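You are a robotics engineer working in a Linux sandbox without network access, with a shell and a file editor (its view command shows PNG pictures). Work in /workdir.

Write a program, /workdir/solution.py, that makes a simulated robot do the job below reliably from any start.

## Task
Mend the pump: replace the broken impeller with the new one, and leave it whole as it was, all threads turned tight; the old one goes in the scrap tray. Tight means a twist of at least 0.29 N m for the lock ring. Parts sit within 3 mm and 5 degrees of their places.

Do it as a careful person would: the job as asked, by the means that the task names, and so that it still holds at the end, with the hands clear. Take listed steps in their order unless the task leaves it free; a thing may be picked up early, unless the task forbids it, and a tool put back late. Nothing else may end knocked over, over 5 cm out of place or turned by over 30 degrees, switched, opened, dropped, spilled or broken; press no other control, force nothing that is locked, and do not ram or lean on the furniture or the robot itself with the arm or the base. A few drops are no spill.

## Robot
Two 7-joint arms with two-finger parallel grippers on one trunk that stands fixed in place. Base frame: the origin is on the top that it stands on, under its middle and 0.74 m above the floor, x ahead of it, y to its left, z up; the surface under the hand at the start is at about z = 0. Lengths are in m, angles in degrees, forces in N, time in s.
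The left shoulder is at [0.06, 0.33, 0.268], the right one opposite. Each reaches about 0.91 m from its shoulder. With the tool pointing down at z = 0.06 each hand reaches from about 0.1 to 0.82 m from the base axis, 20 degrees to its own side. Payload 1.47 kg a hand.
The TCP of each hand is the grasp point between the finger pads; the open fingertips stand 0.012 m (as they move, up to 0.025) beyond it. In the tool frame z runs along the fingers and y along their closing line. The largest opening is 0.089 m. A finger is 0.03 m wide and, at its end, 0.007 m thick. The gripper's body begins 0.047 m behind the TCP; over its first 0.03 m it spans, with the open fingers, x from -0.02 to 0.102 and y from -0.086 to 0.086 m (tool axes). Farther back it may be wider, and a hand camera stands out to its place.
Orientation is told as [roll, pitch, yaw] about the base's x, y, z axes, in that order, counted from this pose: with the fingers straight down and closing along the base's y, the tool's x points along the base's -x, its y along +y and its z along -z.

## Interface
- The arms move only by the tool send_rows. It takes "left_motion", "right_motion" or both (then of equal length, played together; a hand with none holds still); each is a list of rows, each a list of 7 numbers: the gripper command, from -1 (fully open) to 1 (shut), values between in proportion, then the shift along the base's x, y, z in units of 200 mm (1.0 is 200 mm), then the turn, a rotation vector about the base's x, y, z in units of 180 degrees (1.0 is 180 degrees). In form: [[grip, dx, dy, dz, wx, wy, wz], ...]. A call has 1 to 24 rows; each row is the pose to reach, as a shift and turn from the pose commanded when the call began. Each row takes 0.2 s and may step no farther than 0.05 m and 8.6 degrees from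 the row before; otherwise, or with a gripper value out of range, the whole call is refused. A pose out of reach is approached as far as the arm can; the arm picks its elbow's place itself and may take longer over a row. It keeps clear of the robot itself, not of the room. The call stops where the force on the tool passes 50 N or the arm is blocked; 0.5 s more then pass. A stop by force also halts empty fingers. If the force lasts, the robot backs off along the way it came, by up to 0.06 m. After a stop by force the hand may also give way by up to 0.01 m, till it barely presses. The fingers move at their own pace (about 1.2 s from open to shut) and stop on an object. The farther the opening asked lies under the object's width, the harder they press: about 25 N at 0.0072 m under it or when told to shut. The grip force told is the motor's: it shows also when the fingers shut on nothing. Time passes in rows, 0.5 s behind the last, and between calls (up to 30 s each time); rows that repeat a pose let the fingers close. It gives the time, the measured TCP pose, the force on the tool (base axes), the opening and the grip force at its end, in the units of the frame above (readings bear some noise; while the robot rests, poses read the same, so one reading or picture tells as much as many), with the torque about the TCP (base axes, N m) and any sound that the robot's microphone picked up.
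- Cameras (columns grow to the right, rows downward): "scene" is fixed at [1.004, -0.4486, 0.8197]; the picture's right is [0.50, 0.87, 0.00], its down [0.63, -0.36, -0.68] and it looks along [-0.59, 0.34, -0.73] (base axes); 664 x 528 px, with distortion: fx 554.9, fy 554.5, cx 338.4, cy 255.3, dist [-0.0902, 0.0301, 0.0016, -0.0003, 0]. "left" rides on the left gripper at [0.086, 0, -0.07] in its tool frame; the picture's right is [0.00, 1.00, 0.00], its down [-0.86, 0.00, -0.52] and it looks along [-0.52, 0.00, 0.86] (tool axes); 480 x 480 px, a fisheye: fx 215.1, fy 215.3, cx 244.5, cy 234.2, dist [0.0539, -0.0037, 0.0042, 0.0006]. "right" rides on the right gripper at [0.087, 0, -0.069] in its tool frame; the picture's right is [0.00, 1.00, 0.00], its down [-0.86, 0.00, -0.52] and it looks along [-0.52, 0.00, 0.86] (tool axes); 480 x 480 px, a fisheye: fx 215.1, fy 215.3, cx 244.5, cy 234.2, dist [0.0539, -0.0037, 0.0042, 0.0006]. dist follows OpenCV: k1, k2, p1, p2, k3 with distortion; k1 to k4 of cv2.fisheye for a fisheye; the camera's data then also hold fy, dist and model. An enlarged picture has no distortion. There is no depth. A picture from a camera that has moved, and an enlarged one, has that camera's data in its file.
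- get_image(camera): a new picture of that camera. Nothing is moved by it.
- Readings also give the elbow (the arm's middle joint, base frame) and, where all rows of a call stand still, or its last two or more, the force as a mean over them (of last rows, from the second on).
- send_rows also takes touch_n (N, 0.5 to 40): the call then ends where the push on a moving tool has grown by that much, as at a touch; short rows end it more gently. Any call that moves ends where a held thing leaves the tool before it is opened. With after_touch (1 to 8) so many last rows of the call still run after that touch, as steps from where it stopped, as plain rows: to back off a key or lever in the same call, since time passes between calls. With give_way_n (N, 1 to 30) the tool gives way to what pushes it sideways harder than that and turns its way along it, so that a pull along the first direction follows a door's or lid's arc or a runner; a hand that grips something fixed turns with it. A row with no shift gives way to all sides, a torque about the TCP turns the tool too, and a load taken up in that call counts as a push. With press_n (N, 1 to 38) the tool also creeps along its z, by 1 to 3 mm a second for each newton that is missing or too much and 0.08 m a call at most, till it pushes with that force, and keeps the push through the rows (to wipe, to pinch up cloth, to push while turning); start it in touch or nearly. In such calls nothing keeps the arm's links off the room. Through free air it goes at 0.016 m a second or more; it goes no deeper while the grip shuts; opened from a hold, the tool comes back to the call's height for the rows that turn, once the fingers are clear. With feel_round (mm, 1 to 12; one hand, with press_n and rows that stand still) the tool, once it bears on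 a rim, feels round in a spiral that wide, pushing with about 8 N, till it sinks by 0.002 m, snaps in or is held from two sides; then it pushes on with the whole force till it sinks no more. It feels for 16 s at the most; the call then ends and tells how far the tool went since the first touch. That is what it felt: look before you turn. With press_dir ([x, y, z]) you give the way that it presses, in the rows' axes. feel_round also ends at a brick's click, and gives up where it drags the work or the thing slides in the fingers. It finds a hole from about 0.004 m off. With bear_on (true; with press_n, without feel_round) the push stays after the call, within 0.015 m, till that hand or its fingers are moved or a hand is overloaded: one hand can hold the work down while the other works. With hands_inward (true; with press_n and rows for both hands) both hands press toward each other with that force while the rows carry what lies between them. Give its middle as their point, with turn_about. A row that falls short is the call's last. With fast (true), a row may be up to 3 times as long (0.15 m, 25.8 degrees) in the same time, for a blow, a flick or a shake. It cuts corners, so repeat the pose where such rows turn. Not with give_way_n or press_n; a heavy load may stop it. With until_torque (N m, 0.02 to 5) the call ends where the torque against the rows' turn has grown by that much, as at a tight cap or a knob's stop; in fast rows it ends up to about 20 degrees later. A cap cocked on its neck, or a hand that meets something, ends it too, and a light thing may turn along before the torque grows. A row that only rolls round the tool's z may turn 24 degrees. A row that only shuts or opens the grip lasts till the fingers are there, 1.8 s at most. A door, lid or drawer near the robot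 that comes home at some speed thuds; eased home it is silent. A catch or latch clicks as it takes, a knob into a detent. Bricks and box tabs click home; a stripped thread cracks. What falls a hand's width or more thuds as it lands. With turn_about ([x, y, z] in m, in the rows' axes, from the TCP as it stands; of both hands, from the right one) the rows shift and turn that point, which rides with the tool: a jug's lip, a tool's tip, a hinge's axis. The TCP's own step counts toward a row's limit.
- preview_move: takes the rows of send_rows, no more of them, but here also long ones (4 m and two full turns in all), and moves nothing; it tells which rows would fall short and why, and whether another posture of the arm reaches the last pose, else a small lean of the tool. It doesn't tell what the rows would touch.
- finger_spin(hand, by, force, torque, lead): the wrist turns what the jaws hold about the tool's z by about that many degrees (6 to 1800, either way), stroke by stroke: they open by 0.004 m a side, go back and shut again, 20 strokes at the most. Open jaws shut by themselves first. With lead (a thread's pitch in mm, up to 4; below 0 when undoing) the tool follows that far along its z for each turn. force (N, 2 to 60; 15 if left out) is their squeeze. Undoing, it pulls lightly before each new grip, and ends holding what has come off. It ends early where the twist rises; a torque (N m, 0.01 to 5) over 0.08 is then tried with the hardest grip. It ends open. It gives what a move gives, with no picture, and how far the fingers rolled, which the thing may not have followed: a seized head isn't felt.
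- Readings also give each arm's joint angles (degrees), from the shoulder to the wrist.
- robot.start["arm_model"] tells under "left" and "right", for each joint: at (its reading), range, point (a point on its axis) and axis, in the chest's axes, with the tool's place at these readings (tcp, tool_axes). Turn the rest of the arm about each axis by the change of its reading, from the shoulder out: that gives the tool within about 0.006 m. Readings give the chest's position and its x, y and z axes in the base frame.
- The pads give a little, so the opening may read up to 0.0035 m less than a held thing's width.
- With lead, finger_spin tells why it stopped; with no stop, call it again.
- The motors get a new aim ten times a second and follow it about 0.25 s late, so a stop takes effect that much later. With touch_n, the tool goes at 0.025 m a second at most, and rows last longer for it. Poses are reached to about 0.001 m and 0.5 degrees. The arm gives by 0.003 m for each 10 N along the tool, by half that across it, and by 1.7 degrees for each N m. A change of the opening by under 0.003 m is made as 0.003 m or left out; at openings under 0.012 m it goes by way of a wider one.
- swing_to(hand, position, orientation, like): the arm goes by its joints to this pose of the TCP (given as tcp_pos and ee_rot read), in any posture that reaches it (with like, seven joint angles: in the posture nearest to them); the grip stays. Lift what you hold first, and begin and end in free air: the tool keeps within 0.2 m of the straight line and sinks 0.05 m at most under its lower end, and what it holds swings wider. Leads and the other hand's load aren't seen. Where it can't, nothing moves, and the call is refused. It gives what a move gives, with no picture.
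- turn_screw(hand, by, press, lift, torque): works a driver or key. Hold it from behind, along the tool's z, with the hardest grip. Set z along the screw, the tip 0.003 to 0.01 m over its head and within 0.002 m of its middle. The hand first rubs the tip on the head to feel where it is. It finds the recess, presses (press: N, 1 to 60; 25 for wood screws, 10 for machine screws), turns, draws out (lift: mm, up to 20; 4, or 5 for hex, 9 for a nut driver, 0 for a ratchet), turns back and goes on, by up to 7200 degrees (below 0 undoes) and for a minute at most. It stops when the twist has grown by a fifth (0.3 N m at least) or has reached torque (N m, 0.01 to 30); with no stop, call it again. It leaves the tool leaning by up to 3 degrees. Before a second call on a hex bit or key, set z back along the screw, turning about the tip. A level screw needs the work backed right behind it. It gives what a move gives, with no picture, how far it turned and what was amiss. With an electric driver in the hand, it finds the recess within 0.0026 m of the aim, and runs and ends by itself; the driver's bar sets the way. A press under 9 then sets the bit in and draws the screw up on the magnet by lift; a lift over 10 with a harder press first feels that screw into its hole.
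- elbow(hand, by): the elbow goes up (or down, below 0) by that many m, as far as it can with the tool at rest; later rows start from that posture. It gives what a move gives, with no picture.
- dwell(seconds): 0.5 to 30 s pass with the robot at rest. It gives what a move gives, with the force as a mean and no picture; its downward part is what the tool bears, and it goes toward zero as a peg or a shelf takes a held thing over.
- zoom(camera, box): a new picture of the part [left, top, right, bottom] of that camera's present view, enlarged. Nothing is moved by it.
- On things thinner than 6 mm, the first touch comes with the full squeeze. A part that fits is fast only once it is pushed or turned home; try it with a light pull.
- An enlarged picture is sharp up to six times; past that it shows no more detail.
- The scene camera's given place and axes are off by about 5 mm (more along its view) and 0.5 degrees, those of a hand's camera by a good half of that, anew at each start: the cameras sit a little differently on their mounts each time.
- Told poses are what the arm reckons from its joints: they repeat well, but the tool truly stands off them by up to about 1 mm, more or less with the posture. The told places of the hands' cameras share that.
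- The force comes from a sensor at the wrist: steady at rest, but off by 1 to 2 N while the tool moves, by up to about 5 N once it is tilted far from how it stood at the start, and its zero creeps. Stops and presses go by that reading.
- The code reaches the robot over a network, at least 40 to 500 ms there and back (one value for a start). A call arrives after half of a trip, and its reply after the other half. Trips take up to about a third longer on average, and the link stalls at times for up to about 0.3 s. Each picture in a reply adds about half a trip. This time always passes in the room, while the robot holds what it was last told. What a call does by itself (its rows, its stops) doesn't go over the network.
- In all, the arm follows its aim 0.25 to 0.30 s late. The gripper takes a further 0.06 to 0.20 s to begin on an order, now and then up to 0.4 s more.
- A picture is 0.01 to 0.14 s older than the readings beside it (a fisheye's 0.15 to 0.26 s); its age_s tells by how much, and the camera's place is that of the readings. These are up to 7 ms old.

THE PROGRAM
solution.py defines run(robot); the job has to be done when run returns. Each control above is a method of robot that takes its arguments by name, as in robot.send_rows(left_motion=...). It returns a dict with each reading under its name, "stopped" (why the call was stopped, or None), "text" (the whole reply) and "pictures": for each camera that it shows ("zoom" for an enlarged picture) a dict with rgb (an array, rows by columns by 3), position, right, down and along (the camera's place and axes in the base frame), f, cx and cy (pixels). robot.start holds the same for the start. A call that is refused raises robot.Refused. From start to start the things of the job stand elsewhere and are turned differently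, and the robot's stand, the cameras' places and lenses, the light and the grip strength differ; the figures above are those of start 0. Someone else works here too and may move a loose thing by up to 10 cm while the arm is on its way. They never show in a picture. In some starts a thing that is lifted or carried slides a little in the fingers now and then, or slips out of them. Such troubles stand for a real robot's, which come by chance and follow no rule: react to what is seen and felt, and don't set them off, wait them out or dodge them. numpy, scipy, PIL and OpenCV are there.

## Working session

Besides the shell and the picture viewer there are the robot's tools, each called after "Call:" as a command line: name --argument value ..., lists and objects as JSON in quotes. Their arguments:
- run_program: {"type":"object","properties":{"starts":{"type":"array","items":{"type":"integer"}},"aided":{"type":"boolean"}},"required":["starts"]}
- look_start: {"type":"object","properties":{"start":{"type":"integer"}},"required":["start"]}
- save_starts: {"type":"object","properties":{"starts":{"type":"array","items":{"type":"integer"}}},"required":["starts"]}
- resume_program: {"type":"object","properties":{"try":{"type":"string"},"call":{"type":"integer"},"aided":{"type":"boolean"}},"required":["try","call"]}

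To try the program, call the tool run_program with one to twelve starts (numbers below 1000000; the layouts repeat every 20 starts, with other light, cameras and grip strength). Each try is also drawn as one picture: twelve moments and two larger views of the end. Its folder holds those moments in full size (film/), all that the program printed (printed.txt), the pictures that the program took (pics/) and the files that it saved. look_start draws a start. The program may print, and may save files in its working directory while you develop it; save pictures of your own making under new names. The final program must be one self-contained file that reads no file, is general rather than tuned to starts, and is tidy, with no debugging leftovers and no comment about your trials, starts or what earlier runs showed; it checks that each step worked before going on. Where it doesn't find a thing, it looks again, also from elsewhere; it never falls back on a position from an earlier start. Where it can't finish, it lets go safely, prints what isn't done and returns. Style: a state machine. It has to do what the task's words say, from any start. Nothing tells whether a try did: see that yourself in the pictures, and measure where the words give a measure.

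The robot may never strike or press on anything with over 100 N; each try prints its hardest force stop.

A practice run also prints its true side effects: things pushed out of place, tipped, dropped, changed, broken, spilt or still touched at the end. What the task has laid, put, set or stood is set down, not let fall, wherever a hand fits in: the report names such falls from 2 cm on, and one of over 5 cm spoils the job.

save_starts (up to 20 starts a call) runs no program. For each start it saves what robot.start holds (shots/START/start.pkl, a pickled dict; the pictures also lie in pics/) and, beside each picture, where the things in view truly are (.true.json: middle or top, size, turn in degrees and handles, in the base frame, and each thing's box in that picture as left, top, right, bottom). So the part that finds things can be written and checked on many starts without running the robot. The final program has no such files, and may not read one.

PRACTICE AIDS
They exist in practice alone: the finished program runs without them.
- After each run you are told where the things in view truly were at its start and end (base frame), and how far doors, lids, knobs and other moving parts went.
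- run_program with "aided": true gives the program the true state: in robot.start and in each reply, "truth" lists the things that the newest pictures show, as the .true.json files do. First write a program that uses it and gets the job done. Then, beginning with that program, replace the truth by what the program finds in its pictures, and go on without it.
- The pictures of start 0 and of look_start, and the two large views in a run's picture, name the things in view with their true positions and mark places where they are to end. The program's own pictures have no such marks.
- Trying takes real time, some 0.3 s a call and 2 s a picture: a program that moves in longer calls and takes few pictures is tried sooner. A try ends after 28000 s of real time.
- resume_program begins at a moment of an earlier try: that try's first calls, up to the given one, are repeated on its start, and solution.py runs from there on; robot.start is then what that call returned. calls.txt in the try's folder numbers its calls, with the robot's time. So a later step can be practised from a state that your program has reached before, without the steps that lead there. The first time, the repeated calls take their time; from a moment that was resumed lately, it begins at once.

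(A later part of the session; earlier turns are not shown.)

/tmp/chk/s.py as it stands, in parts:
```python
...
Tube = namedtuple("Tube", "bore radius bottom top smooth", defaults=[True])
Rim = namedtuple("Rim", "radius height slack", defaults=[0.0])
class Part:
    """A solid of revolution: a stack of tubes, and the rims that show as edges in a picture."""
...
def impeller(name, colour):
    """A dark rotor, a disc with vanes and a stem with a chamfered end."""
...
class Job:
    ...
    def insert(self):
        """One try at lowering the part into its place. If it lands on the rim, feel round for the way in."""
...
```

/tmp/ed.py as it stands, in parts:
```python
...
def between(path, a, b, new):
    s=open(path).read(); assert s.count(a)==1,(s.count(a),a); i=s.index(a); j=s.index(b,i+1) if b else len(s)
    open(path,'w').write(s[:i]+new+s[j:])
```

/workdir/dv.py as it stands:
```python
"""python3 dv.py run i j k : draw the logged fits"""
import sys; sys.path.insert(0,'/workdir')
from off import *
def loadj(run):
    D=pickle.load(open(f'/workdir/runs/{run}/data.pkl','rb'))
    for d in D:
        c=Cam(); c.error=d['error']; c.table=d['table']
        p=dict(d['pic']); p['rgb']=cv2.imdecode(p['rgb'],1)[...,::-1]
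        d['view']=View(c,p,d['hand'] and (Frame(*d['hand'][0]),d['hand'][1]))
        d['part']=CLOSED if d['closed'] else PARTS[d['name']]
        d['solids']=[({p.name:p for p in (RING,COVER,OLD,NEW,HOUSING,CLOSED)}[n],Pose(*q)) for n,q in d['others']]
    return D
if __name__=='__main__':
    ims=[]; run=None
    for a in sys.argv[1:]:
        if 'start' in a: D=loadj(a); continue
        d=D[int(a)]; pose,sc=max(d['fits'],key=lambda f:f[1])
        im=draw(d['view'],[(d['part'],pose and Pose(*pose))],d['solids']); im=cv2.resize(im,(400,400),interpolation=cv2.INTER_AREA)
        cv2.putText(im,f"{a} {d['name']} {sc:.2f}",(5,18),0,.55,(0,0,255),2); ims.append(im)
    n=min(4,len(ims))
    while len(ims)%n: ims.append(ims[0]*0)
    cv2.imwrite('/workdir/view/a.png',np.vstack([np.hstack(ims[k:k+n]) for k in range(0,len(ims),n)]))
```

```bash
cd /workdir && sed -n 350,700p src/d_job.py; cat src/dev.py; cat src/hook_drop.py
```

```text
        print(f"Stopped: {trouble}. Not done: {'; '.join(todo)}.")

    # ------------------------------------------------------------------------ moving

    def move(self, goal, step=0.03, **options):
        """Move the working arm in a line. Gives whether a touch or twist that was felt for ended the move."""
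        stopped = self.arm.go(goal, step, **options)
        if self.held is not None and (self.arm.gap < self.part.width / 2 or "left the tool" in (stopped or "")):
            raise Slipped
        if stopped and (stopped == OUT_OF_REACH or not {"touch_n", "until_torque", "feel_round"} & set(options)):
            raise Blocked
        return bool(stopped)

    def route(self, goal):
        """The way to a frame: up, across and down; higher up if something tall stands in the way."""
        arm, here = self.arm, self.arm.aim
        up = here.at_height(max(here.pos[2], TRAVEL))
        across = goal.at_height(max(goal.pos[2], TRAVEL, min(here.pos[2], LOOKOUT)))
        room = [self.room.clearance(np.vstack(arm.hull(frame, arm.gap)[:2])).min()
                for frame in [up, *arm.line(up, across, 0.03, 15.0)]]
        if min(room) < min(0.01, room[0] - 0.005, room[-1] - 0.005):
            height = LOOKOUT if self.held is None else LOOKOUT + 0.04
            high = [frame.at_height(max(frame.pos[2], height)) for frame in (up, across)]
            if arm.reaches(high):
                up, across = high
        return [up, across, goal]

    def travel(self, goal, direct=False):
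        """Go to a frame, feeling the way where it is low. Gives whether the hand touched something."""
        step = 0.03 if self.held is None else 0.02
        if not (direct or goal.is_like(self.arm.aim.at_height(goal.pos[2]), 0.004, 9.0)):
            for frame in self.route(goal)[:2]:
                if not frame.is_like(self.arm.aim, 0.001, 0.5):
                    self.move(frame, step)
        if goal.pos[2] > min(self.arm.aim.pos[2], TRAVEL) - 0.004:
            return self.move(goal, step)
        if self.arm.aim.pos[2] > TRAVEL + 0.02:
            self.move(goal.at_height(TRAVEL), step)
        return self.move(goal, 0.005, touch_n=6)

    def rise(self):
        if self.arm.aim.pos[2] < TRAVEL - 0.001:
            self.move(self.arm.aim.at_height(TRAVEL), 0.03 if self.held is None else 0.01)
        self.arm.aim = self.arm.tool

    def take_over(self, arm):
        """Go on with this arm, once the other one is parked high up on its own side."""
        idle = self.helper if arm is self.main else self.main
        park = idle.frame((0.46, 1.1 * idle.shoulder[1], 0.72), 0.0, -70.0)
        if not idle.tool.is_like(park, 0.05, 20.0):
            raised = idle.aim.at_height(max(idle.aim.pos[2], 0.38))
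            for frame in (raised, idle.frame(raised.pos), park):
                if idle.go(frame) not in (None, OUT_OF_REACH):
                    raise Blocked
        self.arm = arm

    def shut_on(self, part):
        self.arm.fingers(0.0)
        return abs(self.arm.gap - part.width) < 0.005

    def sink(self, entry):
        """Lower the held part till it bears on the pump. Gives the height of its foot there."""
        depth = self.held.out_of(self.arm.tool).foot[2]
        for _ in range(3):
            if depth < entry.rest + 0.002:
                break
            self.move(self.arm.aim.moved(UP * (entry.rest - 0.004 - depth)), 0.0015, touch_n=3)
            depth = self.held.out_of(self.arm.tool).foot[2]
            if depth > entry.gate - 0.003:
                break
        return depth

    def lower_onto(self, floor):
        """Lower the held part till it bears on the floor of that height."""
        self.measure_grip()
        for _ in range(3):
            above = self.part.lowest(self.held.out_of(self.arm.tool)) - floor
            if above > 0.012 and not self.move(self.arm.aim.moved(UP * (0.008 - above)), 0.004, touch_n=4):
                above = 0.008
            if self.move(self.arm.aim.moved(-UP * (above + 0.008)), 0.002, touch_n=3):
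                if self.part.lowest(self.held.out_of(self.arm.tool)) < floor + 0.005:
                    return
            self.measure_grip()
            if abs(self.part.lowest(self.held.out_of(self.arm.tool)) - floor) < 0.005:
                return
        raise Blocked

    # ------------------------------------------------------------------------ planning

    def clearance(self, points):
        """How far the points are from the nearest thing on the table, not counting the present part."""
        drums = [(self.pump, 0.05, 0.09)] + ([(self.tray.centre, 0.08, Tray.HEIGHT)] if self.tray else [])
        drums += [(part.middle(pose), 0.035, part.highest(pose))
                  for part, pose in self.known.items() if part is not self.part]
        return np.min([self.room.clearance(points)] + [np.maximum(apart(points, centre) - radius, points[..., 2] - top)
                                                       for centre, radius, top in drums], axis=0)

    def crowding(self, frame):
        """A cost that grows as the open hand and the wrist, in this frame, come near to other things."""
        fingers, body, wrist = self.arm.hull(frame, self.part.width + SPARE)
        hand_lack = np.maximum(1 - self.clearance(np.vstack([fingers, body])) / 0.025, 0.0)
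        wrist_lack = np.maximum(1 - (self.clearance(wrist) - WRIST_RADIUS) / 0.03, 0.0)
        return 0.4 * hand_lack @ hand_lack + 4 * wrist_lack @ wrist_lack + 100 * (body[:, 2].min() < 0.005)

    def easiest(self, frames, costs, tries=None):
        """The index of the cheapest frame that the arm reaches, counting in how crowded it is there."""
        for index in np.argsort([cost + self.crowding(frame) for frame, cost in zip(frames, costs)])[:tries]:
            if self.arm.reaches(self.route(frames[index])):
                return index
        return None

    def grip_frames(self, part, pose, twist, lean):
        """The tool's frame for gripping the part, and the one from which it sets out for that."""
        gap = part.width + SPARE
        if pose.tilt < 35.0:
            way = UP if pose.tilt < 5.0 else pose.axis
            grip = self.arm.frame(pose.point(part.hold - 0.016) + way * 0.016, twist, lean)
            grip = Frame(grip.pos, swing(UP, way) @ grip.rot)
        else:
            way, point = UP, pose.point(part.hold - 0.013)
            rot = self.arm.frame(point, twist, lean).rot if pose.tilt > 160.0 else tool_axes(heading(pose.axis) + twist, lean)
            grip = Frame(point - 0.016 * rot[:, 2], rot)
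        floor = max(part.lowest(pose), HOUSING.height if part in (OLD, NEW) and self.is_seated(part, pose) else 0.0)
        grip = grip.moved(way * max(0.0, floor + 0.002 - fingertips(grip, part.width)[:, 2].min()) / way[2])
        hover = grip.moved(way * (part.highest(pose) + 0.01 - fingertips(grip, gap)[:, 2].min()) / way[2])
        return grip, hover

    def choose_grip(self, part, pose):
        """Choose the arm, and give the twist and lean with which it is to grip the part."""
        for_tray = self.steps[0][1] == TRAY
        if for_tray and self.tray is None and not any(self.look_round(camera) and self.tray for camera in self.lookouts()):
            raise Stuck("the scrap tray is nowhere to be seen")
        if pose.tilt < 35.0:
            options = [(twist, lean, abs(twist) / 300 + abs(lean) / 7) for lean in LEANS for twist in TWISTS]
        elif pose.tilt > 160.0:
            options = [(twist, LEAN_RANGE[0], abs(twist) / 300) for twist in TWISTS]
        else:
            options = [(0, LEAN_RANGE[0], 5.0 if for_tray else 0.0), (0, 0, 2.5), (180, 0, 3.0), (0, -22, 4.0), (180, -22, 4.0)]
        for arm in (self.main, self.helper):
            self.take_over(arm)
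            grips = [self.grip_frames(part, pose, twist, lean)[0] for twist, lean, _ in options]
            costs = [cost + 3 * sum(grip.is_like(tried, 0.01, 15.0) for tried in self.tried_grips)
                     for grip, (_, _, cost) in zip(grips, options)]
            if for_tray and pose.tilt < 35.0:
                suited = [lean for lean in LEANS[:2] if self.tray_frame(Pose(UP * part.hold, -UP), lean)]
                costs = [cost + 20 * (lean not in suited) for cost, (_, lean, _) in zip(costs, options)]
            choice = self.easiest(grips, costs)
            if choice is not None:
                self.tried_grips.append(grips[choice])
                return options[choice][:2]
        raise Stuck(f"the {part.name} is out of reach")

    def held_angle(self):
        """The lean of the tool that would make the held part upright."""
        return math.degrees(math.atan2(-self.held.axis[0], -self.held.axis[2]))

    def is_straight(self):
        """Whether the held part lies along the tool and is gripped well enough to be fitted."""
        return abs(self.held_angle()) < 7.0 and abs(self.held.foot[2] - self.part.hold - 0.003) < 0.009

    def resting_lean(self):
        """The lean with which to put the held part down, and whether it then ends upright."""
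        angle = self.held_angle()
        for rest in self.part.rests:
            wanted = angle - math.copysign(rest, angle)
            lean = float(np.clip(wanted, *LEAN_RANGE))
            if abs(wanted - lean) <= self.part.rock:
                return lean, rest == 0.0
        return lean, False

    def placing(self, point, floor, twist, lean, held=None):
        """The tool's frame that has the held part's middle over the point and its lowest edge on the floor."""
        frame = self.arm.frame(point, twist, lean)
        pose = (held or self.held).out_of(frame)
        return frame.moved(at(point - self.part.middle(pose), floor - self.part.lowest(pose)))

    def tray_frame(self, held, lean):
        """A frame within reach that puts a part held like that into the tray, as near its middle as can be."""
        inward = unit(self.arm.shoulder - self.tray.centre)
        for shift in (0.0, 0.015, -0.015, 0.03, -0.03, 0.042):
            spot = self.tray.centre + inward * shift
            if self.tray.depth(spot) > 0.028:
                frames = [self.placing(spot, Tray.FLOOR, twist, lean, held) for twist in TWISTS]
                choice = self.easiest(frames, [abs(twist) / 100 for twist in TWISTS], tries=2)
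                if choice is not None:
                    return frames[choice]
        return None

    def free_spots(self):
        """Spots on the bare table with room round them, handy for the main arm, best first."""
        grid = table_grid(0.01, 0.01)
        room = self.clearance(grid)
        merit = np.minimum(room, 0.085) - 0.15 * apart(grid, self.pump)
        for arm in (self.main, self.arm):
            merit -= 0.6 * np.maximum(abs(apart(grid, arm.shoulder) - 0.43) - 0.14, 0.0)
        merit -= 0.4 * np.maximum(0.2 - grid[..., 0], 0.0) + 0.4 * np.maximum(-self.arm.sense * grid[..., 1] - 0.08, 0.0)
        usable = room > 0.045
        for spot in self.bad_spots:
            usable &= apart(grid, spot) > 0.05
        for _ in range(8):
            if usable.any():
                spot = at(grid[usable][merit[usable].argmax()], 0.0)
                usable &= apart(grid, spot) > 0.05
                yield spot

    # ------------------------------------------------------------------------ looking

    def is_seated(self, part, pose):
        """Whether the part sits straight on the pump's axis, no higher than where it is let go."""
        rest = ENTRIES[part].rest if part in ENTRIES else part.seat
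        return apart(part.middle(pose), self.pump) < 0.004 and pose.foot[2] < rest + 0.0035 and pose.tilt < 4.5

    def has_arrived(self, part, pose, goal):
        if goal == PUMP:
            return self.is_seated(part, pose)
        if goal == ASIDE:
            return part.lowest(pose) < 0.03
        return self.tray is not None and self.tray.depth(part.middle(pose)) > 0.008 and part.lowest(pose) < 0.015

    @staticmethod
    def is_near(part, pose, other, distance):
        return norm(part.middle(pose) - part.middle(other)) < distance and angle_between(pose.axis, other.axis) < 12.0

    def hiding(self, part):
        """The solids behind which some of the part may be hidden."""
        if self.pump is None:
            return []
        return [(HOUSING, Pose(self.pump, UP))] + [
            (other, pose) for other, pose in self.known.items() if other is not part and part is not CLOSED]

    def look_round(self, camera):
        view = camera.wide()
        if camera.arm:
            self.room.add(view)
            self.tray = Tray.seen_in(view) or self.tray
        return view

    def lookouts(self, near=None):
        """Bring one camera after another to a new view of the table."""
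        if self.pump is None:
            yield from (self.main.camera, self.helper.camera, self.scene)
        centre = at((0.35, 0.0), 0.0) if self.pump is None else self.pump
        around = [centre + 0.17 * turn(UP * bearing)[:, 0] for bearing in (-90, 90, 180, 0)]
        plan = [(near, 0), (near, 110)] if near is not None else []
        plan += [(centre, twist) for twist in (0, 110, -110)] + [(point, twist) for point in around for twist in (0, 110)]
        for arm in (self.main, self.helper):
            self.take_over(arm)
            for point, twist in plan:
                frame = arm.frame(at(point, LOOKOUT), twist * arm.sense)
                if frame.pos[0] > 0.1 and arm.reaches(self.route(frame)):
                    self.travel(frame)
                    yield arm.camera
            yield self.scene

    def find(self, part):
        """The part's pose: looked for where it was last known, then all over the table."""
        last = self.known.get(part)
        near = last and part.middle(last)
        if last and apart(near, self.arm.aim.pos) < 0.05:
            seen = self.sight(part, self.arm.camera, near, last)
            if seen.score > SURE:
                self.look_round(self.arm.camera)
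                return seen.pose
        for camera in self.lookouts(near):
            view = self.look_round(camera)
            best = self.sight(part, camera, near, last) if last else Fit(None, 0.0)
            for place in likely_places(part, view, 0.1 if part is CLOSED else 0.03, 4):
                if best.score < SURE:
                    best = max(best, self.sight(part, camera, place), key=lambda fit: fit.score)
            if best.pose is not None:
                return best.pose
        raise Stuck(f"the {part.name} is nowhere to be seen")

    def guesses(self, part, view, point, expected):
        """Rounds of groups of poses that the part may have near the line of sight to the point, usual ones first."""
        def on(floor, tilt=0.0, bearing=0.0):
            axis = turn(UP * bearing) @ turn([0.0, tilt, 0.0]) @ UP
            return view.onto_floor(part, part.centred(point, axis), floor)

        yield [[expected or on(part.seat if part is CLOSED else 0.0)]]
        if part is not CLOSED:
            floors, groups = [0.0, 0.018], []
            if apart(part.middle(on(0.08)), self.pump) < 0.07:
                floors += [0.075, HOUSING.height]
                groups += [[Pose(at(self.pump, z), UP)] for z in {part.seat, *ENTRIES.get(part, (0.075,))[-2:]}]
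            for tilt in (*part.rests, 15.0, 35.0, 55.0):
                bearings = range(0, 360, 15 if tilt > 50 else 30) if 0 < tilt < 180 else [0]
                groups += [[on(floor, tilt, bearing) for bearing in bearings] for floor in floors]
            yield groups

    def sight(self, part, camera, point, expected=None, thorough=True):
        """Take a close look at a point. Gives the part's pose if it is there, and how sure that is."""
        if camera.arm:
            camera.arm.wait(1)
        view = camera.close_up(point, 0.065 if thorough else 0.05)
        best = Fit(None, LIKELY)
        for groups in self.guesses(part, view, point, expected) if view else ():
            fit = best_fit(part, view, groups, [0.01, 0.01, 0.005, 4.0, 4.0, 4.0], 0.03, others=self.hiding(part))
            if fit.score > best.score and part.lowest(fit.pose) > -0.012:
                best = fit
            if best.score > SURE or not thorough:
                break
        if best.pose is None:
            return Fit(None, 0.0)
        if camera is not self.main.camera and part.lowest(best.pose) < 0.011:
            return Fit(view.onto_floor(part, best.pose, 0.0), best.score)
        return best

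    def measure_grip(self):
        """Look at where the held part sits between the fingers. Gives whether that could be made out."""
        self.arm.wait(1)
        part, tool = self.part, self.arm.tool
        view = self.arm.camera.close_up(part.middle(self.held.out_of(tool)), 0.047)
        if view is None:
            return False
        pinch = np.array([0.0, 0.0, 0.016])
        centred = self.held.moved(-pinch - [0.0, part.middle(self.held)[1], 0.0])
        best = Fit(None, LIKELY)
        for shifts, tilts in (((0.0,), (0.0,)), ((-0.006, -0.003, 0.0, 0.003, 0.006), (-20.0, -10.0, 0.0, 10.0, 20.0))):
            groups = [[centred.out_of(Frame(pinch + [shift, 0.0, 0.0], turn([0.0, tilt, 0.0]))).out_of(tool)
                       for tilt in tilts] for shift in shifts]
            fit = best_fit(part, view, groups, [0.001, 0.005, 0.005, 3.0, 1.0, 1.0], 0.015,
                           tool.rot[:, [1, 2, 0]], self.hiding(part))
            best = max(best, fit, key=lambda fit: fit.score)
            if best.score > 0.8:
                break
        if best.pose:
            self.held = best.pose.within(tool)
        return best.pose is not None

    def ring_height(self):
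        """How far the ring on the pump stands over its seat, or None if it isn't seen to sit straight there."""
        last = Pose(at(self.pump, self.known[RING].foot[2]), UP)
        self.arm.wait(1)
        view = self.arm.camera.close_up(RING.middle(last), 0.047)
        pose, score = best_fit(RING, view, [[last]], [0.0005, 0.003, 0.0005, 2.0, 2.0, 2.0], 0.008,
                               self.arm.tool.rot[:, [1, 2, 0]], self.hiding(RING))
        if score < LIKELY or pose.tilt > 4.5:
            return None
        self.known[RING] = pose
        return pose.foot[2] - RING.seat


# ======== development harness ========
import pickle, time, traceback, os
np.set_printoptions(precision=1, suppress=True, linewidth=200)
LOG = open('log.txt', 'w'); DATA = []; TRUTH = {}; J = [None]
NAMES = {RING: 'lock ring', COVER: 'pump cover', OLD: 'broken impeller', NEW: 'new impeller', CLOSED: 'lock ring'}
def log(*a):
    LOG.write(' '.join(str(x) for x in a) + '\n'); LOG.flush()
def now():
    return J[0].main.readings.latest['t']
class Spy:
    def __init__(s, r): s.r = r; s.start = r.start; s.Refused = r.Refused; s.note(r.start)
    def note(s, x):
        for t in x.get('truth', []): TRUTH[t['name']] = t
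    def __getattr__(s, n):
        f = getattr(s.r, n)
        def g(**k):
            try: x = f(**k)
            except s.Refused as e: log('      REFUSED', n, str(e)[:200]); raise
            s.note(x)
            if n == 'send_rows':
                ex = [l for l in x['text'].split('\n') if not l.startswith(('left_', 'right_', 'chest', 't:', 'left joints', 'right joints'))]
                sd = 'left' if 'left_motion' in k else 'right'
                if J[0] and J[0].torque > 0 and J[0].main.gap < .06: log('        Tz', x[sd + '_wrist_torque'][2], x[sd + '_ee_rot'][2], TRUTH.get('lock ring', {}).get('yaw'))
                if J[0] and J[0].held is not None and ('touch_n' in k or 'feel_round' in k) and J[0].state == 'insert':
                    rot = Rotation.from_euler('xyz', x[sd + '_ee_rot'], degrees=True).as_matrix() @ TOOL_DOWN
                    log('        foot', (J[0].held.out_of(Frame(np.array(x[sd + '_tcp_pos']), rot)).foot - J[0].pump) * 1000)
                if x['stopped'] or any(w in x['text'] for w in ('reach', 'sound', 'thud', 'click', 'crack', 'leant', 'first touch')): log('      !', x['t'], x[sd + '_tcp_pos'], x[sd + '_wrist_force'], x[sd + '_wrist_torque'], [e[:150] for e in ex])
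            if n == 'preview_move' and 'fall short' in x['text']: log('      preview:', x['text'][:140].replace('\n', ' '))
            return x
        return g
def terr(part, pose):
    t = TRUTH.get(NAMES[part])
    if pose is None: return 'none' + (f" truth {t['centre']} {t['tilt']}" if t else '')
    m = pose.point(.01) if part is CLOSED else part.middle(pose)
    return f"mid {m*1000} tilt {pose.tilt:.1f}" + (f" ERR {(m-t['centre'])*1000} ttilt {t['tilt']}" if t else '')
def keep(tag, v, part, extra):
    p = dict(v.picture); p['rgb'] = cv2.imencode('.jpg', p['rgb'][..., ::-1], [1, 97])[1]
    DATA.append(dict(tag=tag, jpg=1, pic=p, hand=(tuple(v.hand[0]), v.hand[1]) if v.hand else None, table=v.camera.table, error=v.camera.error, name=NAMES[part], closed=part is CLOSED, truth=TRUTH.get(NAMES[part]), pump=J[0].pump, cam=v.camera.name, **extra))
_best = best_fit
def best_fit(part, view, groups, leeway, reach, axes=np.eye(3), others=()):
    t = time.time(); f = _best(part, view, groups, leeway, reach, axes, others)
    if DATA and DATA[-1].get('id') == id(view): DATA[-1]['fits'].append((f.pose and tuple(f.pose), f.score))
    else: keep('fit', view, part, dict(id=id(view), fits=[(f.pose and tuple(f.pose), f.score)], first=tuple(groups[0][0]), others=[(o.name, tuple(p)) for o, p in others])); J.append(view)
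    log(f"    fit#{len(DATA)-1} {part.name} {view.camera.name} n{sum(map(len,groups))} sc {f.score:.2f} {terr(part, f.pose)} ({time.time()-t:.1f}s)")
    return f
def spy_state(name):
    f = getattr(Job, name)
    def g(self, *a):
        if name != 'give_up': log(f"{now():6.1f} {name.upper()} [{len(self.steps)}] {self.arm.side} tcp {self.arm.tool.pos*1000} tw {self.arm.twist_of(self.arm.tool):.0f} gap {self.arm.gap}" + (f" held {self.held.foot*1000} ang {self.held_angle():.1f}" if self.held is not None else ''))
        self.state = name
        try:
            if name in HOOKS: HOOKS[name](self)
            return f(self, *a)
        except (Slipped, Blocked, Stuck) as e:
            log('   EXC', type(e).__name__, e, [f'{x.name}:{x.lineno}' for x in traceback.extract_tb(e.__traceback__)[1:]]); raise
    g.__name__ = name; setattr(Job, name, g)
for _n in 'survey measure_pump take_stock locate grasp unscrew lift inspect set_down scrap insert let_go screw_on tighten check refit finish recover back_off give_up'.split(): spy_state(_n)
def spy_result(name, fmt):
    f = getattr(Job, name)
    def g(self, *a, **k):
        r = f(self, *a, **k); log('   ', name, fmt(self, r)); return r
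    setattr(Job, name, g)
spy_result('choose_grip', lambda s, r: f'{s.arm.side} {r}')
spy_result('tighten', lambda s, r: f"torque {s.torque:.2f} ring yaw {TRUTH.get('lock ring', {}).get('yaw')}"); Job.tighten.__name__ = 'tighten'
spy_result('ring_height', lambda s, r: r and round(r * 1000, 2))
spy_result('measure_grip', lambda s, r: f'{r} {s.held.foot*1000} {s.held_angle():.1f}')
_route = Job.route
def route(self, goal):
    r = _route(self, goal)
    if r[0].pos[2] > max(self.arm.aim.pos[2], TRAVEL) + .001: log('    HIGH ROUTE', self.arm.aim.pos * 1000, goal.pos * 1000)
    return r
Job.route = route
_easiest = Job.easiest
def easiest(self, frames, costs, tries=None):
    i = _easiest(self, frames, costs, tries); c = [self.crowding(f) for f in frames]
    log('    easiest', i, i is not None and (round(costs[i], 2), round(c[i], 2)), 'first', round(c[0], 2), 'max', round(max(c), 1)); return i
Job.easiest = easiest
_cal = calibrate
def calibrate(v, g):
    r = _cal(v, g); log('    calibrated', round(r.score, 2), terr(CLOSED, r.pose), v[0].camera.error * [1000, 1000, 1000, 10, 10, 10]); return r
HOOKS = {}
def run(robot):
    job = J[0] = Job(Spy(robot))
    try: job.run()
    except Exception: log(traceback.format_exc()); raise
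    finally:
        pickle.dump(DATA, open('data.pkl', 'wb')); np.save('top.npy', job.room.top)
        c = Counter()
        for (k, n), v in job.visits.items(): c[n] += v
        print({n: c[n] for n in ('grasp', 'set_down', 'insert', 'screw_on', 'recover', 'back_off') if c[n]})

# ---- dev only: let parts fall on purpose
import random
DROPPED = Counter(); _travel = Job.travel; P_DROP = 0.55
def travel(self, goal, direct=False):
    if self.held is not None and not DROPPED[len(self.steps)]:
        DROPPED[len(self.steps)] = 1
        rnd = random.Random(int(abs(self.pump[0] * 1e7)) + len(self.steps))
        if rnd.random() < P_DROP:
            arm = self.arm
            frames = arm.line(arm.aim, goal.at_height(TRAVEL), 0.02, 8.0)
            k = rnd.randint(0, min(len(frames), 8))
            if k: arm.play(frames[:k])
            arm.command = 1 - 2 * (self.part.width + .008) / MAX_GAP
            arm.play((frames[k:] + [frames[-1]] * 3)[:3]); arm.fingers(0.0)
            log('   DROP', self.part.name, arm.tool.pos * 1000)
            raise Slipped
    return _travel(self, goal, direct)
Job.travel = travel
```

```bash
cd /workdir && cat /tmp/t7.py; cat /tmp/ed.py; cat brief.py; ls runs | tail -30
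```

```text
import sys; sys.path.insert(0,'/workdir')
from dv import *
import glob,os
items=[]
for run in ['026_start0','026_start1','026_start3','026_start5','026_start14','026_start18','024_start12','024_start13','022_start9']:
    for i,d in enumerate(loadj(run)):
        if d['part'] in (OLD,NEW) and d['truth']:
            pose,sc=max(d['fits'],key=lambda f:f[1])
            if pose is None: continue
            pose=Pose(*pose)
            if sc>.33 and norm(OLD.middle(pose)-d['truth']['centre'])<.0045 and abs(pose.tilt-d['truth']['tilt'])<4: items.append((run,i,d,pose,sc))
ly=[x for x in items if x[3].tilt>60]; up=[x for x in items if x[3].tilt<60][::4]
print(len(ly),len(up),np.mean([x[4] for x in ly]),np.mean([x[4] for x in up]))
BASE=dict(rr=.00905,rt=.0302,rd=.0166,d0=.0336,d1=.0357,rv=.013,rs=.00605,top=0,bot=0,neck=1)
def mk(rr,rt,rd,d0,d1,rv,rs,top,bot,neck):
    tubes=[Tube(0,.008,0,.001,False),Tube(0,rr,.001,rt),Tube(0,.006,rt,d0,False),Tube(0,rd,d0,d1),Tube(0,rv,d1,.043,False),Tube(0,rs,.043,.0679),Tube(0,.005,.0679,.069,False)]
    rims=[Rim(rd,d0),Rim(rd,d1)]+[[Rim(rs,.0679),Rim(.00505,.069)],[Rim(.0055,.0685,.0004)],[Rim(.00505,.069)],[Rim(rs,.0679)]][top]+[[Rim(rr,.001)],[Rim(.0085,.0005,.0004)],[Rim(rr,.001),Rim(.008,0)]][bot]+[Rim(rr,rt)]*neck
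    return Part('i','white',tubes,rims)
def ev(**k):
    p=mk(**{**BASE,**k}); out=[]
    for S in (ly,up):
        F=[fit_outline(p,pose,[d['view']],[.01,.01,.005,4,4,4],others=d['solids']) for _,_,d,pose,_ in S]
        s=[f.score for f in F]; out+=[np.mean(s),np.percentile(s,10),np.mean([abs(f.pose.tilt-x[2]['truth']['tilt']) for f,x in zip(F,S)])]
    print(k,np.round(out,3).tolist(),flush=True)
exec(sys.argv[1])
A,B,C,D=[f'/workdir/src/{n}.py' for n in ('a_base','b_vision','c_arm','d_job')]
def sub(path, old, new):
    s=open(path).read(); assert s.count(old)==1, (s.count(old), path, old[:70])
    open(path,'w').write(s.replace(old,new))
def between(path, a, b, new):
    s=open(path).read(); assert s.count(a)==1,(s.count(a),a); i=s.index(a); j=s.index(b,i+1) if b else len(s)
    open(path,'w').write(s[:i]+new+s[j:])
"""python3 brief.py run... : the story of the recoveries"""
import sys,re
for run in sys.argv[1:]:
    print('==',run); last=None; out=[]; line=''
    L=open(f'/workdir/runs/{run}/log.txt').read().split('\n')
    for l in L:
        m=re.match(r'\s*([\d.]+) ([A-Z_]+) \[(\d)\] (\w+)',l)
        if 'fit#' in l:
            s=float(re.search(r'sc ([\d.]+)',l).group(1))
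            if last is None or s>=last[0]: last=(s,l)
        if m:
            t,st,n,arm=m.groups()
            if st=='GRASP':
                if line: print(line)
                d=''
                if last:
                    q=re.search(r'fit(#\d+) (\w+).* sc ([\d.]+) mid (\[.*?\]) tilt ([\d.]+) ERR (\[.*?\]) ttilt (\d+)',last[1])
                    if q:
                        import numpy as np
                        f=lambda x:np.array(x[1:-1].split(),float)
                        d=f"{q[1]} {q[2]} sc{q[3]} {f(q[4]).round().astype(int).tolist()} t{float(q[5]):.0f}/{q[7]} e{np.linalg.norm(f(q[6])):.0f}"
                line=f"{float(t):5.0f} [{n}] {d}:"
            elif st not in('LOCATE','INSPECT','LIFT','UNSCREW','SCREW_ON','RECOVER','BACK_OFF','LET_GO'): line+=' '+st.lower()
            if st in('LOCATE','GRASP'): last=None
        if 'choose_grip' in l: line+=' '+l.split()[1][0]+''.join(l.split()[2:])
        if 'DROP' in l: line+=' DROP'
        if 'left the tool' in l: line+=' SLIP'
        if 'EXC' in l and 'Slipped' not in l: line+=' '+l.split()[1].upper()+re.search(r"\['(\w+:\d+)",l).group(1)
        if 'measure_grip False' in l: line+=' NOMEASURE'
        if 'first touch' in l: line+=' feel'
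        if 'HIGH' in l and not line.endswith('HIGH'): line+=' HIGH'
        if 'leant' in l: line+=' LEANT'
        if 'passed its limit' in l or 'was blocked' in l: line+=' HIT'
        if 'out of reach' in l: line+=' REACH'
    print(line)
021_start1
021_start15
021_start16
021_start17
021_start7
022_start10
022_start16
022_start2
022_start4
022_start5
022_start6
022_start8
022_start9
023_start16
024_start11
024_start12
024_start13
024_start14
024_start18
024_start19
024_start3
024_start5
025_start0
025_start18
026_start0
026_start1
026_start14
026_start18
026_start3
026_start5
```

```bash
cd /workdir && (time python3 /tmp/t7.py "ev(neck=0,rt=.0336); ev(rr=.0088,rt=.0296,rv=.015,top=3,bot=1); ev(rr=.0088,rt=.0296,rv=.015,top=1,bot=1); ev(rr=.0089,rt=.0296,rv=.015,top=3,bot=1); ev(rr=.0088,rt=.0296,rv=.015,top=3,bot=1,neck=0); ev(rr=.0088,rt=.0296,rv=.0166,top=3,bot=1)")
```

```text
39 28 0.7391503598445501 0.7915750507797513
{'neck': 0, 'rt': 0.0336} [0.755, 0.64, 0.457, 0.784, 0.669, 0.35]
{'rr': 0.0088, 'rt': 0.0296, 'rv': 0.015, 'top': 3, 'bot': 1} [0.824, 0.777, 0.467, 0.836, 0.723, 0.539]
{'rr': 0.0088, 'rt': 0.0296, 'rv': 0.015, 'top': 1, 'bot': 1} [0.851, 0.811, 0.556, 0.841, 0.731, 0.904]
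{'rr': 0.0089, 'rt': 0.0296, 'rv': 0.015, 'top': 3, 'bot': 1} [0.816, 0.751, 0.479, 0.835, 0.721, 0.531]
{'rr': 0.0088, 'rt': 0.0296, 'rv': 0.015, 'top': 3, 'bot': 1, 'neck': 0} [0.829, 0.766, 0.448, 0.836, 0.723, 0.539]
{'rr': 0.0088, 'rt': 0.0296, 'rv': 0.0166, 'top': 3, 'bot': 1} [0.83, 0.789, 0.484, 0.84, 0.725, 0.631]
real	0m16.809s
user	0m16.577s
sys	0m0.274s
```

```bash
cd /workdir && python3 brief.py 026_start0 026_start1 026_start3 026_start5 026_start14 026_start18
```

```text
== 026_start0
 survey measure_pump take_stock
   71 [6] #10 lock sc0.98 [549, -75, 88] t0/0 e1: r(0,0) set_down DROP
  233 [5] #13 cover sc0.89 [550, -75, 110] t0/0 e2: r(0,0) set_down
  283 [4] #17 broken sc0.76 [549, -75, 72] t0/0 e3: r(0,0) scrap DROP
  329 [4] #19 broken sc0.77 [431, -75, 14] t77/0 e133: r(0,0) scrap
  400 [3] #25 new sc0.88 [672, -264, 34] t0/0 e2: r(0,0) insert DROP
  468 [3] #31 new sc0.58 [642, -97, 18] t79/0 e171: r(0,0) set_down
  543 [3] #39 new sc0.84 [509, -290, 15] t78/0 e167: r(0,-50.0) set_down
  609 [3] #44 new sc0.77 [430, -10, 34] t0/0 e351: r(0,0) insert
  692 [2] #50 cover sc0.89 [390, -220, 25] t0/0 e232: r(0,0)
  718 [2] #54 cover sc0.98 [407, -157, 24] t0/0 e185: r(0,0) insert DROP
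  785 [2] #60 cover sc0.94 [460, -305, 19] t106/0 e262: r(0,0) set_down
  853 [2] #65 cover sc0.95 [389, -220, 18] t106/0 e235: r(0,0) set_down
  909 [2] #70 cover sc0.92 [420, -260, 19] t106/0 e243: r(0,0) set_down
  970 [2] #75 cover sc0.95 [434, -13, 19] t106/0 e159: r(0,0) set_down
 1035 [2] #80 cover sc0.94 [460, -299, 18] t106/0 e258: r(0,-50.0) set_down
 1100 [2] #85 cover sc0.94 [559, -320, 24] t0/0 e260: r(0,0) insert
 1183 [1] #91 lock sc0.92 [500, -169, 9] t180/0 e174: r(0,-50.0) set_down
 1255 [1] #96 lock sc0.91 [432, -171, 29] t90/90 e1: r(0,0) SLIP
 1302 [1] #99 lock sc0.78 [434, -172, 28] t91/90 e1: r(0,-50.0) set_down
 1369 [1] #104 lock sc0.88 [464, -249, 10] t1/0 e1: r(0,0) insert feel tighten check finish
== 026_start1
 survey measure_pump take_stock
   60 [6] #10 lock sc0.98 [448, 75, 87] t1/0 e2: l(0,0) set_down DROP
  225 [5] #18 cover sc0.88 [448, 74, 110] t0/0 e2: l(0,0) set_down DROP
  281 [4] #24 broken sc0.79 [449, 75, 74] t0/0 e2: l(0,-22) scrap DROP
  334 [4] #28 broken sc0.76 [617, 156, 14] t78/77 e3: l(180,0) scrap
  411 [3] #34 new sc0.83 [378, -30, 35] t0/0 e2: l(0,0) insert DROP
  471 [3] #41 new sc0.55 [358, -88, 14] t77/77 e3: l(0,-50.0) set_down
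  535 [3] #47 new sc0.74 [329, -31, 34] t0/0 e2: l(0,0) insert
  608 [2] #53 cover sc0.99 [446, 401, 17] t111/111 e1: l(180,-22) set_down DROP
  670 [2] #59 cover sc0.93 [249, 346, 18] t106/106 e1: l(0,-50.0) set_down
  740 [2] #64 cover sc0.96 [364, 215, 24] t0/0 e1: l(0,0) insert
  817 [1] #72 lock sc0.94 [501, 133, 30] t90/90 e2: l(180,-22) set_down
  879 [1] #77 lock sc0.96 [505, 195, 30] t90/90 e2: l(180,-22) set_down
  936 [1] #82 lock sc0.94 [548, 191, 30] t90/90 e2: l(0,0) set_down
  997 [1] #87 lock sc0.92 [348, 210, 29] t90/90 e1: l(0,0) set_down
 1047 [1] #92 lock sc0.92 [480, 251, 28] t90/90 e1: l(0,-50.0) set_down
 1102 [1] #97 lock sc0.88 [405, 251, 10] t1/0 e0: l(0,0) insert tighten check finish
== 026_start3
 survey measure_pump take_stock
   55 [6] #10 lock sc0.97 [275, 150, 87] t1/0 e2: l(0,0) set_down DROP
  194 [5] #15 cover sc0.88 [276, 149, 111] t0/0 e3: l(0,0) set_down DROP
  240 [4] #20 broken sc0.73 [275, 149, 75] t0/0 e1: l(0,0) scrap DROP
  341 [4] #40 broken sc0.81 [256, 252, 13] t73/0 e121: l(0,0) scrap REACH BLOCKEDscrap:977 scrap
  425 [3] #48 new sc0.85 [341, 59, 34] t0/0 e1: l(0,0) insert DROP
  474 [3] #54 new sc0.84 [328, 75, 35] t0/0 e20: l(0,0) insert
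  539 [2] #60 cover sc0.88 [332, -63, 25] t0/0 e236: l(0,0) insert DROP
  586 [2] #66 cover sc0.90 [414, -176, 25] t0/0 e364: l(0,0) insert
  652 [1] #72 lock sc0.94 [176, 56, 9] t180/159 e22: l(-120,-50.0) set_down DROP
  713 [1] #78 lock sc0.91 [253, 53, 6] t3/0 e4: l(-60,0) insert tighten check finish
== 026_start5
 survey measure_pump take_stock
   61 [6] #10 lock sc0.96 [276, 100, 88] t1/0 e2: l(0,0) set_down
  216 [5] #14 cover sc0.88 [277, 101, 110] t0/0 e2: l(0,0) set_down DROP
  254 [5] #16 cover sc0.97 [276, 101, 108] t0/0 e1: l(30,0) set_down
  312 [4] #20 broken sc0.78 [275, 101, 73] t0/0 e3: l(0,0) SLIP
  345 [4] #21 broken sc0.76 [276, 101, 75] t0/0 e1: l(30,0) scrap DROP
  404 [4] #30 broken sc0.65 [377, -58, 34] t77/77 e278: l(0,0)
  456 [4] #39 broken sc0.57 [274, 200, 14] t76/77 e2: l(0,0)
  533 [4] #54 broken sc0.60 [273, 200, 12] t78/77 e4: l(180,-22) scrap
  603 [3] #64 new sc0.86 [218, -71, 34] t0/0 e1: l(0,0) insert DROP
  676 [3] #75 new sc0.82 [148, 21, 15] t77/77 e2: l(0,0) set_down
  739 [3] #80 new sc0.74 [172, -10, 16] t77/78 e1: l(0,0) set_down
  789 [3] #85 new sc0.73 [341, -10, 16] t78/78 e1: l(0,0) set_down
  841 [3] #90 new sc0.73 [140, -50, 16] t77/78 e2: l(0,-50.0) set_down
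  904 [3] #95 new sc0.70 [382, 522, 34] t0/0 e2: l(0,0) insert
  975 [2] #101 cover sc0.87 [331, 219, 25] t0/0 e3: l(-30,0) insert DROP
 1035 [2] #107 cover sc0.85 [327, 254, 25] t0/0 e2: l(-30,0) insert
 1100 [1] #113 lock sc0.93 [390, -78, 6] t0/0 e4: l(0,0) insert DROP
 1157 [1] #119 lock sc0.99 [374, -53, 6] t2/0 e4: l(0,0) insert feel tighten check finish
== 026_start14
 survey measure_pump take_stock
   86 [6] #12 lock sc0.99 [223, -1, 88] t1/0 e2: l(0,0) set_down
  262 [5] #16 cover sc0.87 [223, -2, 110] t0/0 e3: l(0,0) set_down HIGH
  338 [4] #20 broken sc0.79 [223, -1, 73] t0/0 e3: l(30,0) scrap
  415 [3] #24 new sc0.84 [132, 54, 34] t0/0 e2: l(0,0)
  432 [3] #26 new sc0.73 [133, 54, 35] t0/0 e2: l(-30,0) insert DROP
  500 [3] #32 new sc0.69 [149, 44, 35] t0/0 e2: l(0,0) insert
  591 [2] #38 cover sc0.87 [350, -81, 25] t0/0 e3: l(0,0)
  630 [2] #45 cover sc0.84 [388, -12, 25] t0/0 e4: l(-30,0) insert
  718 [1] #51 lock sc0.93 [348, 48, 6] t0/0 e4: l(0,0) insert tighten check finish
== 026_start18
 survey measure_pump take_stock
   65 [6] #11 lock sc0.99 [274, 100, 88] t1/0 e2: l(0,0) set_down DROP
  202 [5] #16 cover sc0.88 [274, 99, 110] t0/0 e2: l(0,0) set_down DROP
  255 [4] #21 broken sc0.73 [274, 100, 74] t0/0 e1: l(30,0) scrap DROP
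  303 [4] #25 broken sc0.80 [273, 159, 32] t30/29 e2: l(120,0) BLOCKEDgrasp:897
  322 [4] #26 broken sc0.84 [273, 159, 32] t30/29 e2: l(-30,0) BLOCKEDgrasp:897
  338 [4] #27 broken sc0.97 [275, 149, 44] t52/29 e14: l(0,0) BLOCKEDgrasp:897
  357 [4] #28 broken sc0.85 [273, 159, 33] t30/29 e1: l(90,0) BLOCKEDgrasp:897
  372 [4] #29 broken sc0.85 [273, 159, 33] t30/29 e2: l(-60,0) BLOCKEDgrasp:897
  388 [4] #30 broken sc1.00 [273, 160, 33] t37/29 e2: l(0,0) HIT BLOCKEDgrasp:890
  412 [4] #32 broken sc0.81 [273, 159, 33] t30/29 e2: l(0,0) BLOCKEDgrasp:897
  426 [4] #33 broken sc0.95 [273, 161, 32] t29/29 e3: l(-90,0) BLOCKEDgrasp:897
  441 [4] #34 broken sc0.96 [274, 161, 32] t30/29 e3: l(120,0) BLOCKEDgrasp:897
  459 [4] #35 broken sc0.85 [273, 159, 32] t30/29 e2: l(-30,-22) BLOCKEDgrasp:897
  476 [4] #36 broken sc0.97 [274, 160, 33] t30/29 e2: l(-60,-22) BLOCKEDgrasp:897
  488 [4] #37 broken sc0.96 [274, 160, 33] t30/29 e1: l(60,0) BLOCKEDgrasp:897
  503 [4] #38 broken sc0.88 [273, 159, 33] t29/29 e2: l(30,0) BLOCKEDgrasp:897
  515 [4] #39 broken sc0.81 [272, 160, 32] t29/29 e3: l(-30,0) BLOCKEDgrasp:897
```

```bash
cd /workdir && cat > /tmp/p1.py <<'EOF'
import sys; sys.path.insert(0,'/tmp')
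from ed import *
between(A,'def impeller(name, colour):','RING = Part(','''def impeller(name, colour):
    """A dark rotor on a neck, a disc with vanes and a stem with a chamfered end."""
    tubes = [Tube(0.0, 0.008, 0.0, 0.001, False), Tube(0.0, 0.0088, 0.001, 0.0296),
             Tube(0.0, 0.006, 0.0296, 0.0336, False), Tube(0.0, 0.0166, 0.0336, 0.0357),
             Tube(0.0, 0.015, 0.0357, 0.043, False), Tube(0.0, 0.00605, 0.043, 0.0679),
             Tube(0.0, 0.005, 0.0679, 0.069, False)]
    rims = [Rim(0.0085, 0.0005, 0.0004), Rim(0.0166, 0.0336), Rim(0.0166, 0.0357), Rim(0.00605, 0.0679)]
    return Part(name, colour, tubes, rims, coloured=slice(3, None), seat=0.040, hold=0.076, width=0.012,
                rests=(0.0, 77.0), rock=7.0)


''')
EOF
python3 /tmp/p1.py; sed -n 1,400p runs/026_start18/log.txt | grep -n "303\.\|322\.\|338\.\|388\." ; awk '/ 303\.[0-9] GRASP/,/ 412\.[0-9] GRASP/' runs/026_start18/log.txt | cut -c1-260 | head -90; ls runs/026_start18 runs/026_start18/film | head -40
```

```text
1:   0.0 SURVEY [6] left tcp [211.6 700.3 388.5] tw 112 gap 0.0889
4:  11.5 MEASURE_PUMP [6] left tcp [211.5 700.3 388.5] tw 112 gap 0.0889
115: 338.4 GRASP [4] left tcp [269.9 117.3 189.4] tw -26 gap 0.0308
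151: 388.3 GRASP [4] left tcp [269.6 117.6 189.7] tw -57 gap 0.0308
runs/026_start18:
calls.txt
data.pkl
film
film.png
log.txt
pics
printed.txt
solution.py
top.npy

runs/026_start18/film:
00_0s.png
01_24s.png
02_47s.png
03_78s.png
04_101s.png
05_135s.png
06_171s.png
07_214s.png
08_268s.png
09_349s.png
10_433s.png
11_528s.png
```

```bash
cd /workdir && sed -n 92,165p runs/026_start18/log.txt | cut -c1-300
```

```text
 302.7 GRASP [4] left tcp [275.7 230.8 330.4] tw -0 gap 0.0308
    easiest 0 (0.0, np.float64(4.96)) first 4.96 max 5.3
      preview: left hand would fall short: row 4 (row 4: joint 2, 4 at its end (1 is at the shoulder); short by 0.064 m and 0.0 degrees; another posture of
    easiest 4 (0.6, np.float64(4.96)) first 8.08 max 8.1
    easiest 7 (np.float64(0.4), np.float64(3.76)) first 6.3 max 10.6
    choose_grip left (120, 0)
      ! 318.2 [0.2712, 0.1178, 0.1212] [0.4, 2.0, 1.0] [-0.22, 0.17, 0.12] ["stopped in row 17 (left hand): the force on the tool changed by as much as was asked; the commanded pose now lies on the row's line, as far along as t"]
   EXC Blocked  ['grasp:897']
 318.2 BACK_OFF [4] left tcp [271.2 117.8 121.2] tw 123 gap 0.0308
 320.9 LOCATE [4] left tcp [270.2 117.9 190.4] tw 123 gap 0.0308
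    fit#26 broken impeller left n1 sc 0.84 mid [273.2 159.2  32.4] tilt 29.5 ERR [-0.8  0.2 -1.6] ttilt 29 (0.1s)
 321.8 GRASP [4] left tcp [270.3 117.8 190.2] tw 123 gap 0.0308
    easiest 0 (0.0, np.float64(5.07)) first 5.07 max 5.3
      preview: left hand would fall short: row 4 (row 4: joint 2, 4 at its end (1 is at the shoulder); short by 0.07 m and 0.0 degrees; another posture of 
    easiest 4 (0.6, np.float64(4.87)) first 8.61 max 8.6
    easiest 2 (np.float64(0.1), np.float64(4.97)) first 6.39 max 10.1
    choose_grip left (-30, 0)
      ! 334.9 [0.2707, 0.1164, 0.1235] [1.0, 1.7, 0.5] [-0.17, 0.25, 0.15] ["stopped in row 16 (left hand): the force on the tool changed by as much as was asked; the commanded pose now lies on the row's line, as far along as t"]
   EXC Blocked  ['grasp:897']
 334.9 BACK_OFF [4] left tcp [270.7 116.4 123.5] tw -26 gap 0.0312
 337.5 LOCATE [4] left tcp [269.9 117.4 189.6] tw -26 gap 0.0308
    fit#27 broken impeller left n1 sc 0.00 none truth [0.274, 0.159, 0.034] 29 (0.0s)
    fit#27 broken impeller left n294 sc 0.97 mid [275.1 149.2  43.9] tilt 52.3 ERR [ 1.1 -9.8  9.9] ttilt 29 (2.9s)
 338.4 GRASP [4] left tcp [269.9 117.3 189.4] tw -26 gap 0.0308
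    easiest 1 (np.float64(2.5), np.float64(4.27)) first 5.18 max 5.2
    choose_grip left (0, 0)
      ! 353.5 [0.2757, 0.1266, 0.1158] [0.0, 0.5, 0.1] [-0.03, 0.08, 0.01] ["stopped in row 18 (left hand): the force on the tool changed by as much as was asked; the commanded pose now lies on the row's line, as far along as t"]
   EXC Blocked  ['grasp:897']
 353.5 BACK_OFF [4] left tcp [275.7 126.6 115.8] tw 133 gap 0.0312
 356.1 LOCATE [4] left tcp [275.9 126.8 190.2] tw 133 gap 0.0308
    fit#28 broken impeller left n1 sc 0.22 mid [258.8 137.7  44.6] tilt 53.3 ERR [-15.2 -21.3  10.6] ttilt 29 (0.1s)
    fit#28 broken impeller left n146 sc 0.85 mid [273.4 159.1  32.7] tilt 29.7 ERR [-0.6  0.1 -1.3] ttilt 29 (1.3s)
 357.0 GRASP [4] left tcp [275.8 126.7 189.9] tw 133 gap 0.0308
    easiest 0 (0.0, np.float64(3.36)) first 3.36 max 4.0
      preview: left hand would fall short: row 4 (row 4: joint 2, 4 at its end (1 is at the shoulder); short by 0.053 m and 0.0 degrees; another posture of
      preview: left hand would fall short: row 5 (row 5: joint 2, 4 at its end (1 is at the shoulder); short by 0.07 m and 0.0 degrees; another posture of 
    easiest None False first 7.09 max 7.1
      preview: left hand would fall short: row 5 (row 5: joint 2, 4 at its end (1 is at the shoulder); short by 0.085 m and 0.0 degrees; another posture of
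    easiest 3 (0.6, np.float64(3.47)) first 11.34 max 11.3
      preview: left hand would fall short: row 5, 6 (row 5: the arm would meet the robot's body; short by 0.001 m and 76.0 degrees; another posture of the 
    easiest 5 (np.float64(0.3), np.float64(3.96)) first 5.11 max 9.7
    choose_grip left (90, 0)
      ! 368.0 [0.2709, 0.1156, 0.1195] [0.9, 2.1, 1.0] [-0.18, 0.21, 0.15] ["stopped in row 17 (left hand): the force on the tool changed by as much as was asked; the commanded pose now lies on the row's line, as far along as t"]
   EXC Blocked  ['grasp:897']
 368.0 BACK_OFF [4] left tcp [270.9 115.6 119.5] tw 93 gap 0.0308
 370.6 LOCATE [4] left tcp [270.2 116.5 189.6] tw 93 gap 0.0308
    fit#29 broken impeller left n1 sc 0.85 mid [273.1 159.   32.6] tilt 29.5 ERR [-0.9  0.  -1.4] ttilt 29 (0.2s)
 371.5 GRASP [4] left tcp [270.2 116.5 189.4] tw 93 gap 0.0308
    easiest 1 (0.3, np.float64(3.24)) first 3.85 max 4.1
      preview: left hand would fall short: row 3 (row 3: joint 2, 4 at its end (1 is at the shoulder); short by 0.051 m and 0.0 degrees; another posture of
    easiest 6 (0.9, np.float64(3.35)) first 7.31 max 7.3
    easiest 4 (np.float64(0.2), np.float64(3.78)) first 5.02 max 9.6
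    choose_grip left (-60, 0)
      ! 384.8 [0.2703, 0.1172, 0.1215] [0.2, 1.1, 0.1] [-0.26, 0.23, 0.11] ["stopped in row 16 (left hand): the force on the tool changed by as much as was asked; the commanded pose now lies on the row's line, as far along as t"]
   EXC Blocked  ['grasp:897']
 384.8 BACK_OFF [4] left tcp [270.3 117.2 121.5] tw -57 gap 0.0308
 387.4 LOCATE [4] left tcp [269.6 117.5 189.8] tw -57 gap 0.0308
    fit#30 broken impeller left n1 sc 0.00 none truth [0.274, 0.159, 0.034] 29 (0.0s)
    fit#30 broken impeller left n294 sc 1.00 mid [273.4 160.   32.6] tilt 36.7 ERR [-0.6  1.  -1.4] ttilt 29 (2.8s)
 388.3 GRASP [4] left tcp [269.6 117.6 189.7] tw -57 gap 0.0308
    easiest 1 (np.float64(2.5), np.float64(2.09)) first 4.02 max 4.0
    choose_grip left (0, 0)
    fit#31 broken impeller left n1 sc 0.69 mid [273.2 158.7  32.5] tilt 32.3 ERR [-0.8 -0.3 -1.5] ttilt 29 (0.2s)
      ! 408.0 [0.2858, 0.1473, 0.0997] [-0.3, 0.1, -0.8] [-0.03, -0.02, 0.01] ['stops so far: 1, the hardest at 60 N', 'stopped in row 8 (left hand): the force on the tool passed its limit at 60 N (the readings are from after the stop); the commanded pose is now the mea']
   EXC Blocked  ['grasp:890', 'move:1103']
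 408.0 BACK_OFF [4] left tcp [285.8 147.3  99.7] tw 96 gap 0.0308
 410.8 LOCATE [4] left tcp [284.9 147.2 189.7] tw 96 gap 0.0308
    fit#32 broken impeller left n1 sc 0.81 mid [273.2 158.7  32.7] tilt 29.6 ERR [-0.8 -0.3 -1.3] ttilt 29 (0.2s)
 411.7 GRASP [4] left tcp [284.9 147.2 189.5] tw 96 gap 0.0308
    easiest 0 (0.0, np.float64(2.44)) first 2.44 max 3.8
      preview: left hand would fall short: row 4 (row 4: joint 2, 4 at its end (1 is at the shoulder); short by 0.071 m and 0.0 degrees; another posture of
      preview: left hand would fall short: row 3 (row 3: joint 2, 4 at its end (1 is at the shoulder); short by 0.054 m and 0.0 degrees; another posture of
    easiest None False first 6.7 max 6.7
    easiest 4 (0.6, np.float64(2.47)) first 11.94 max 11.9
```

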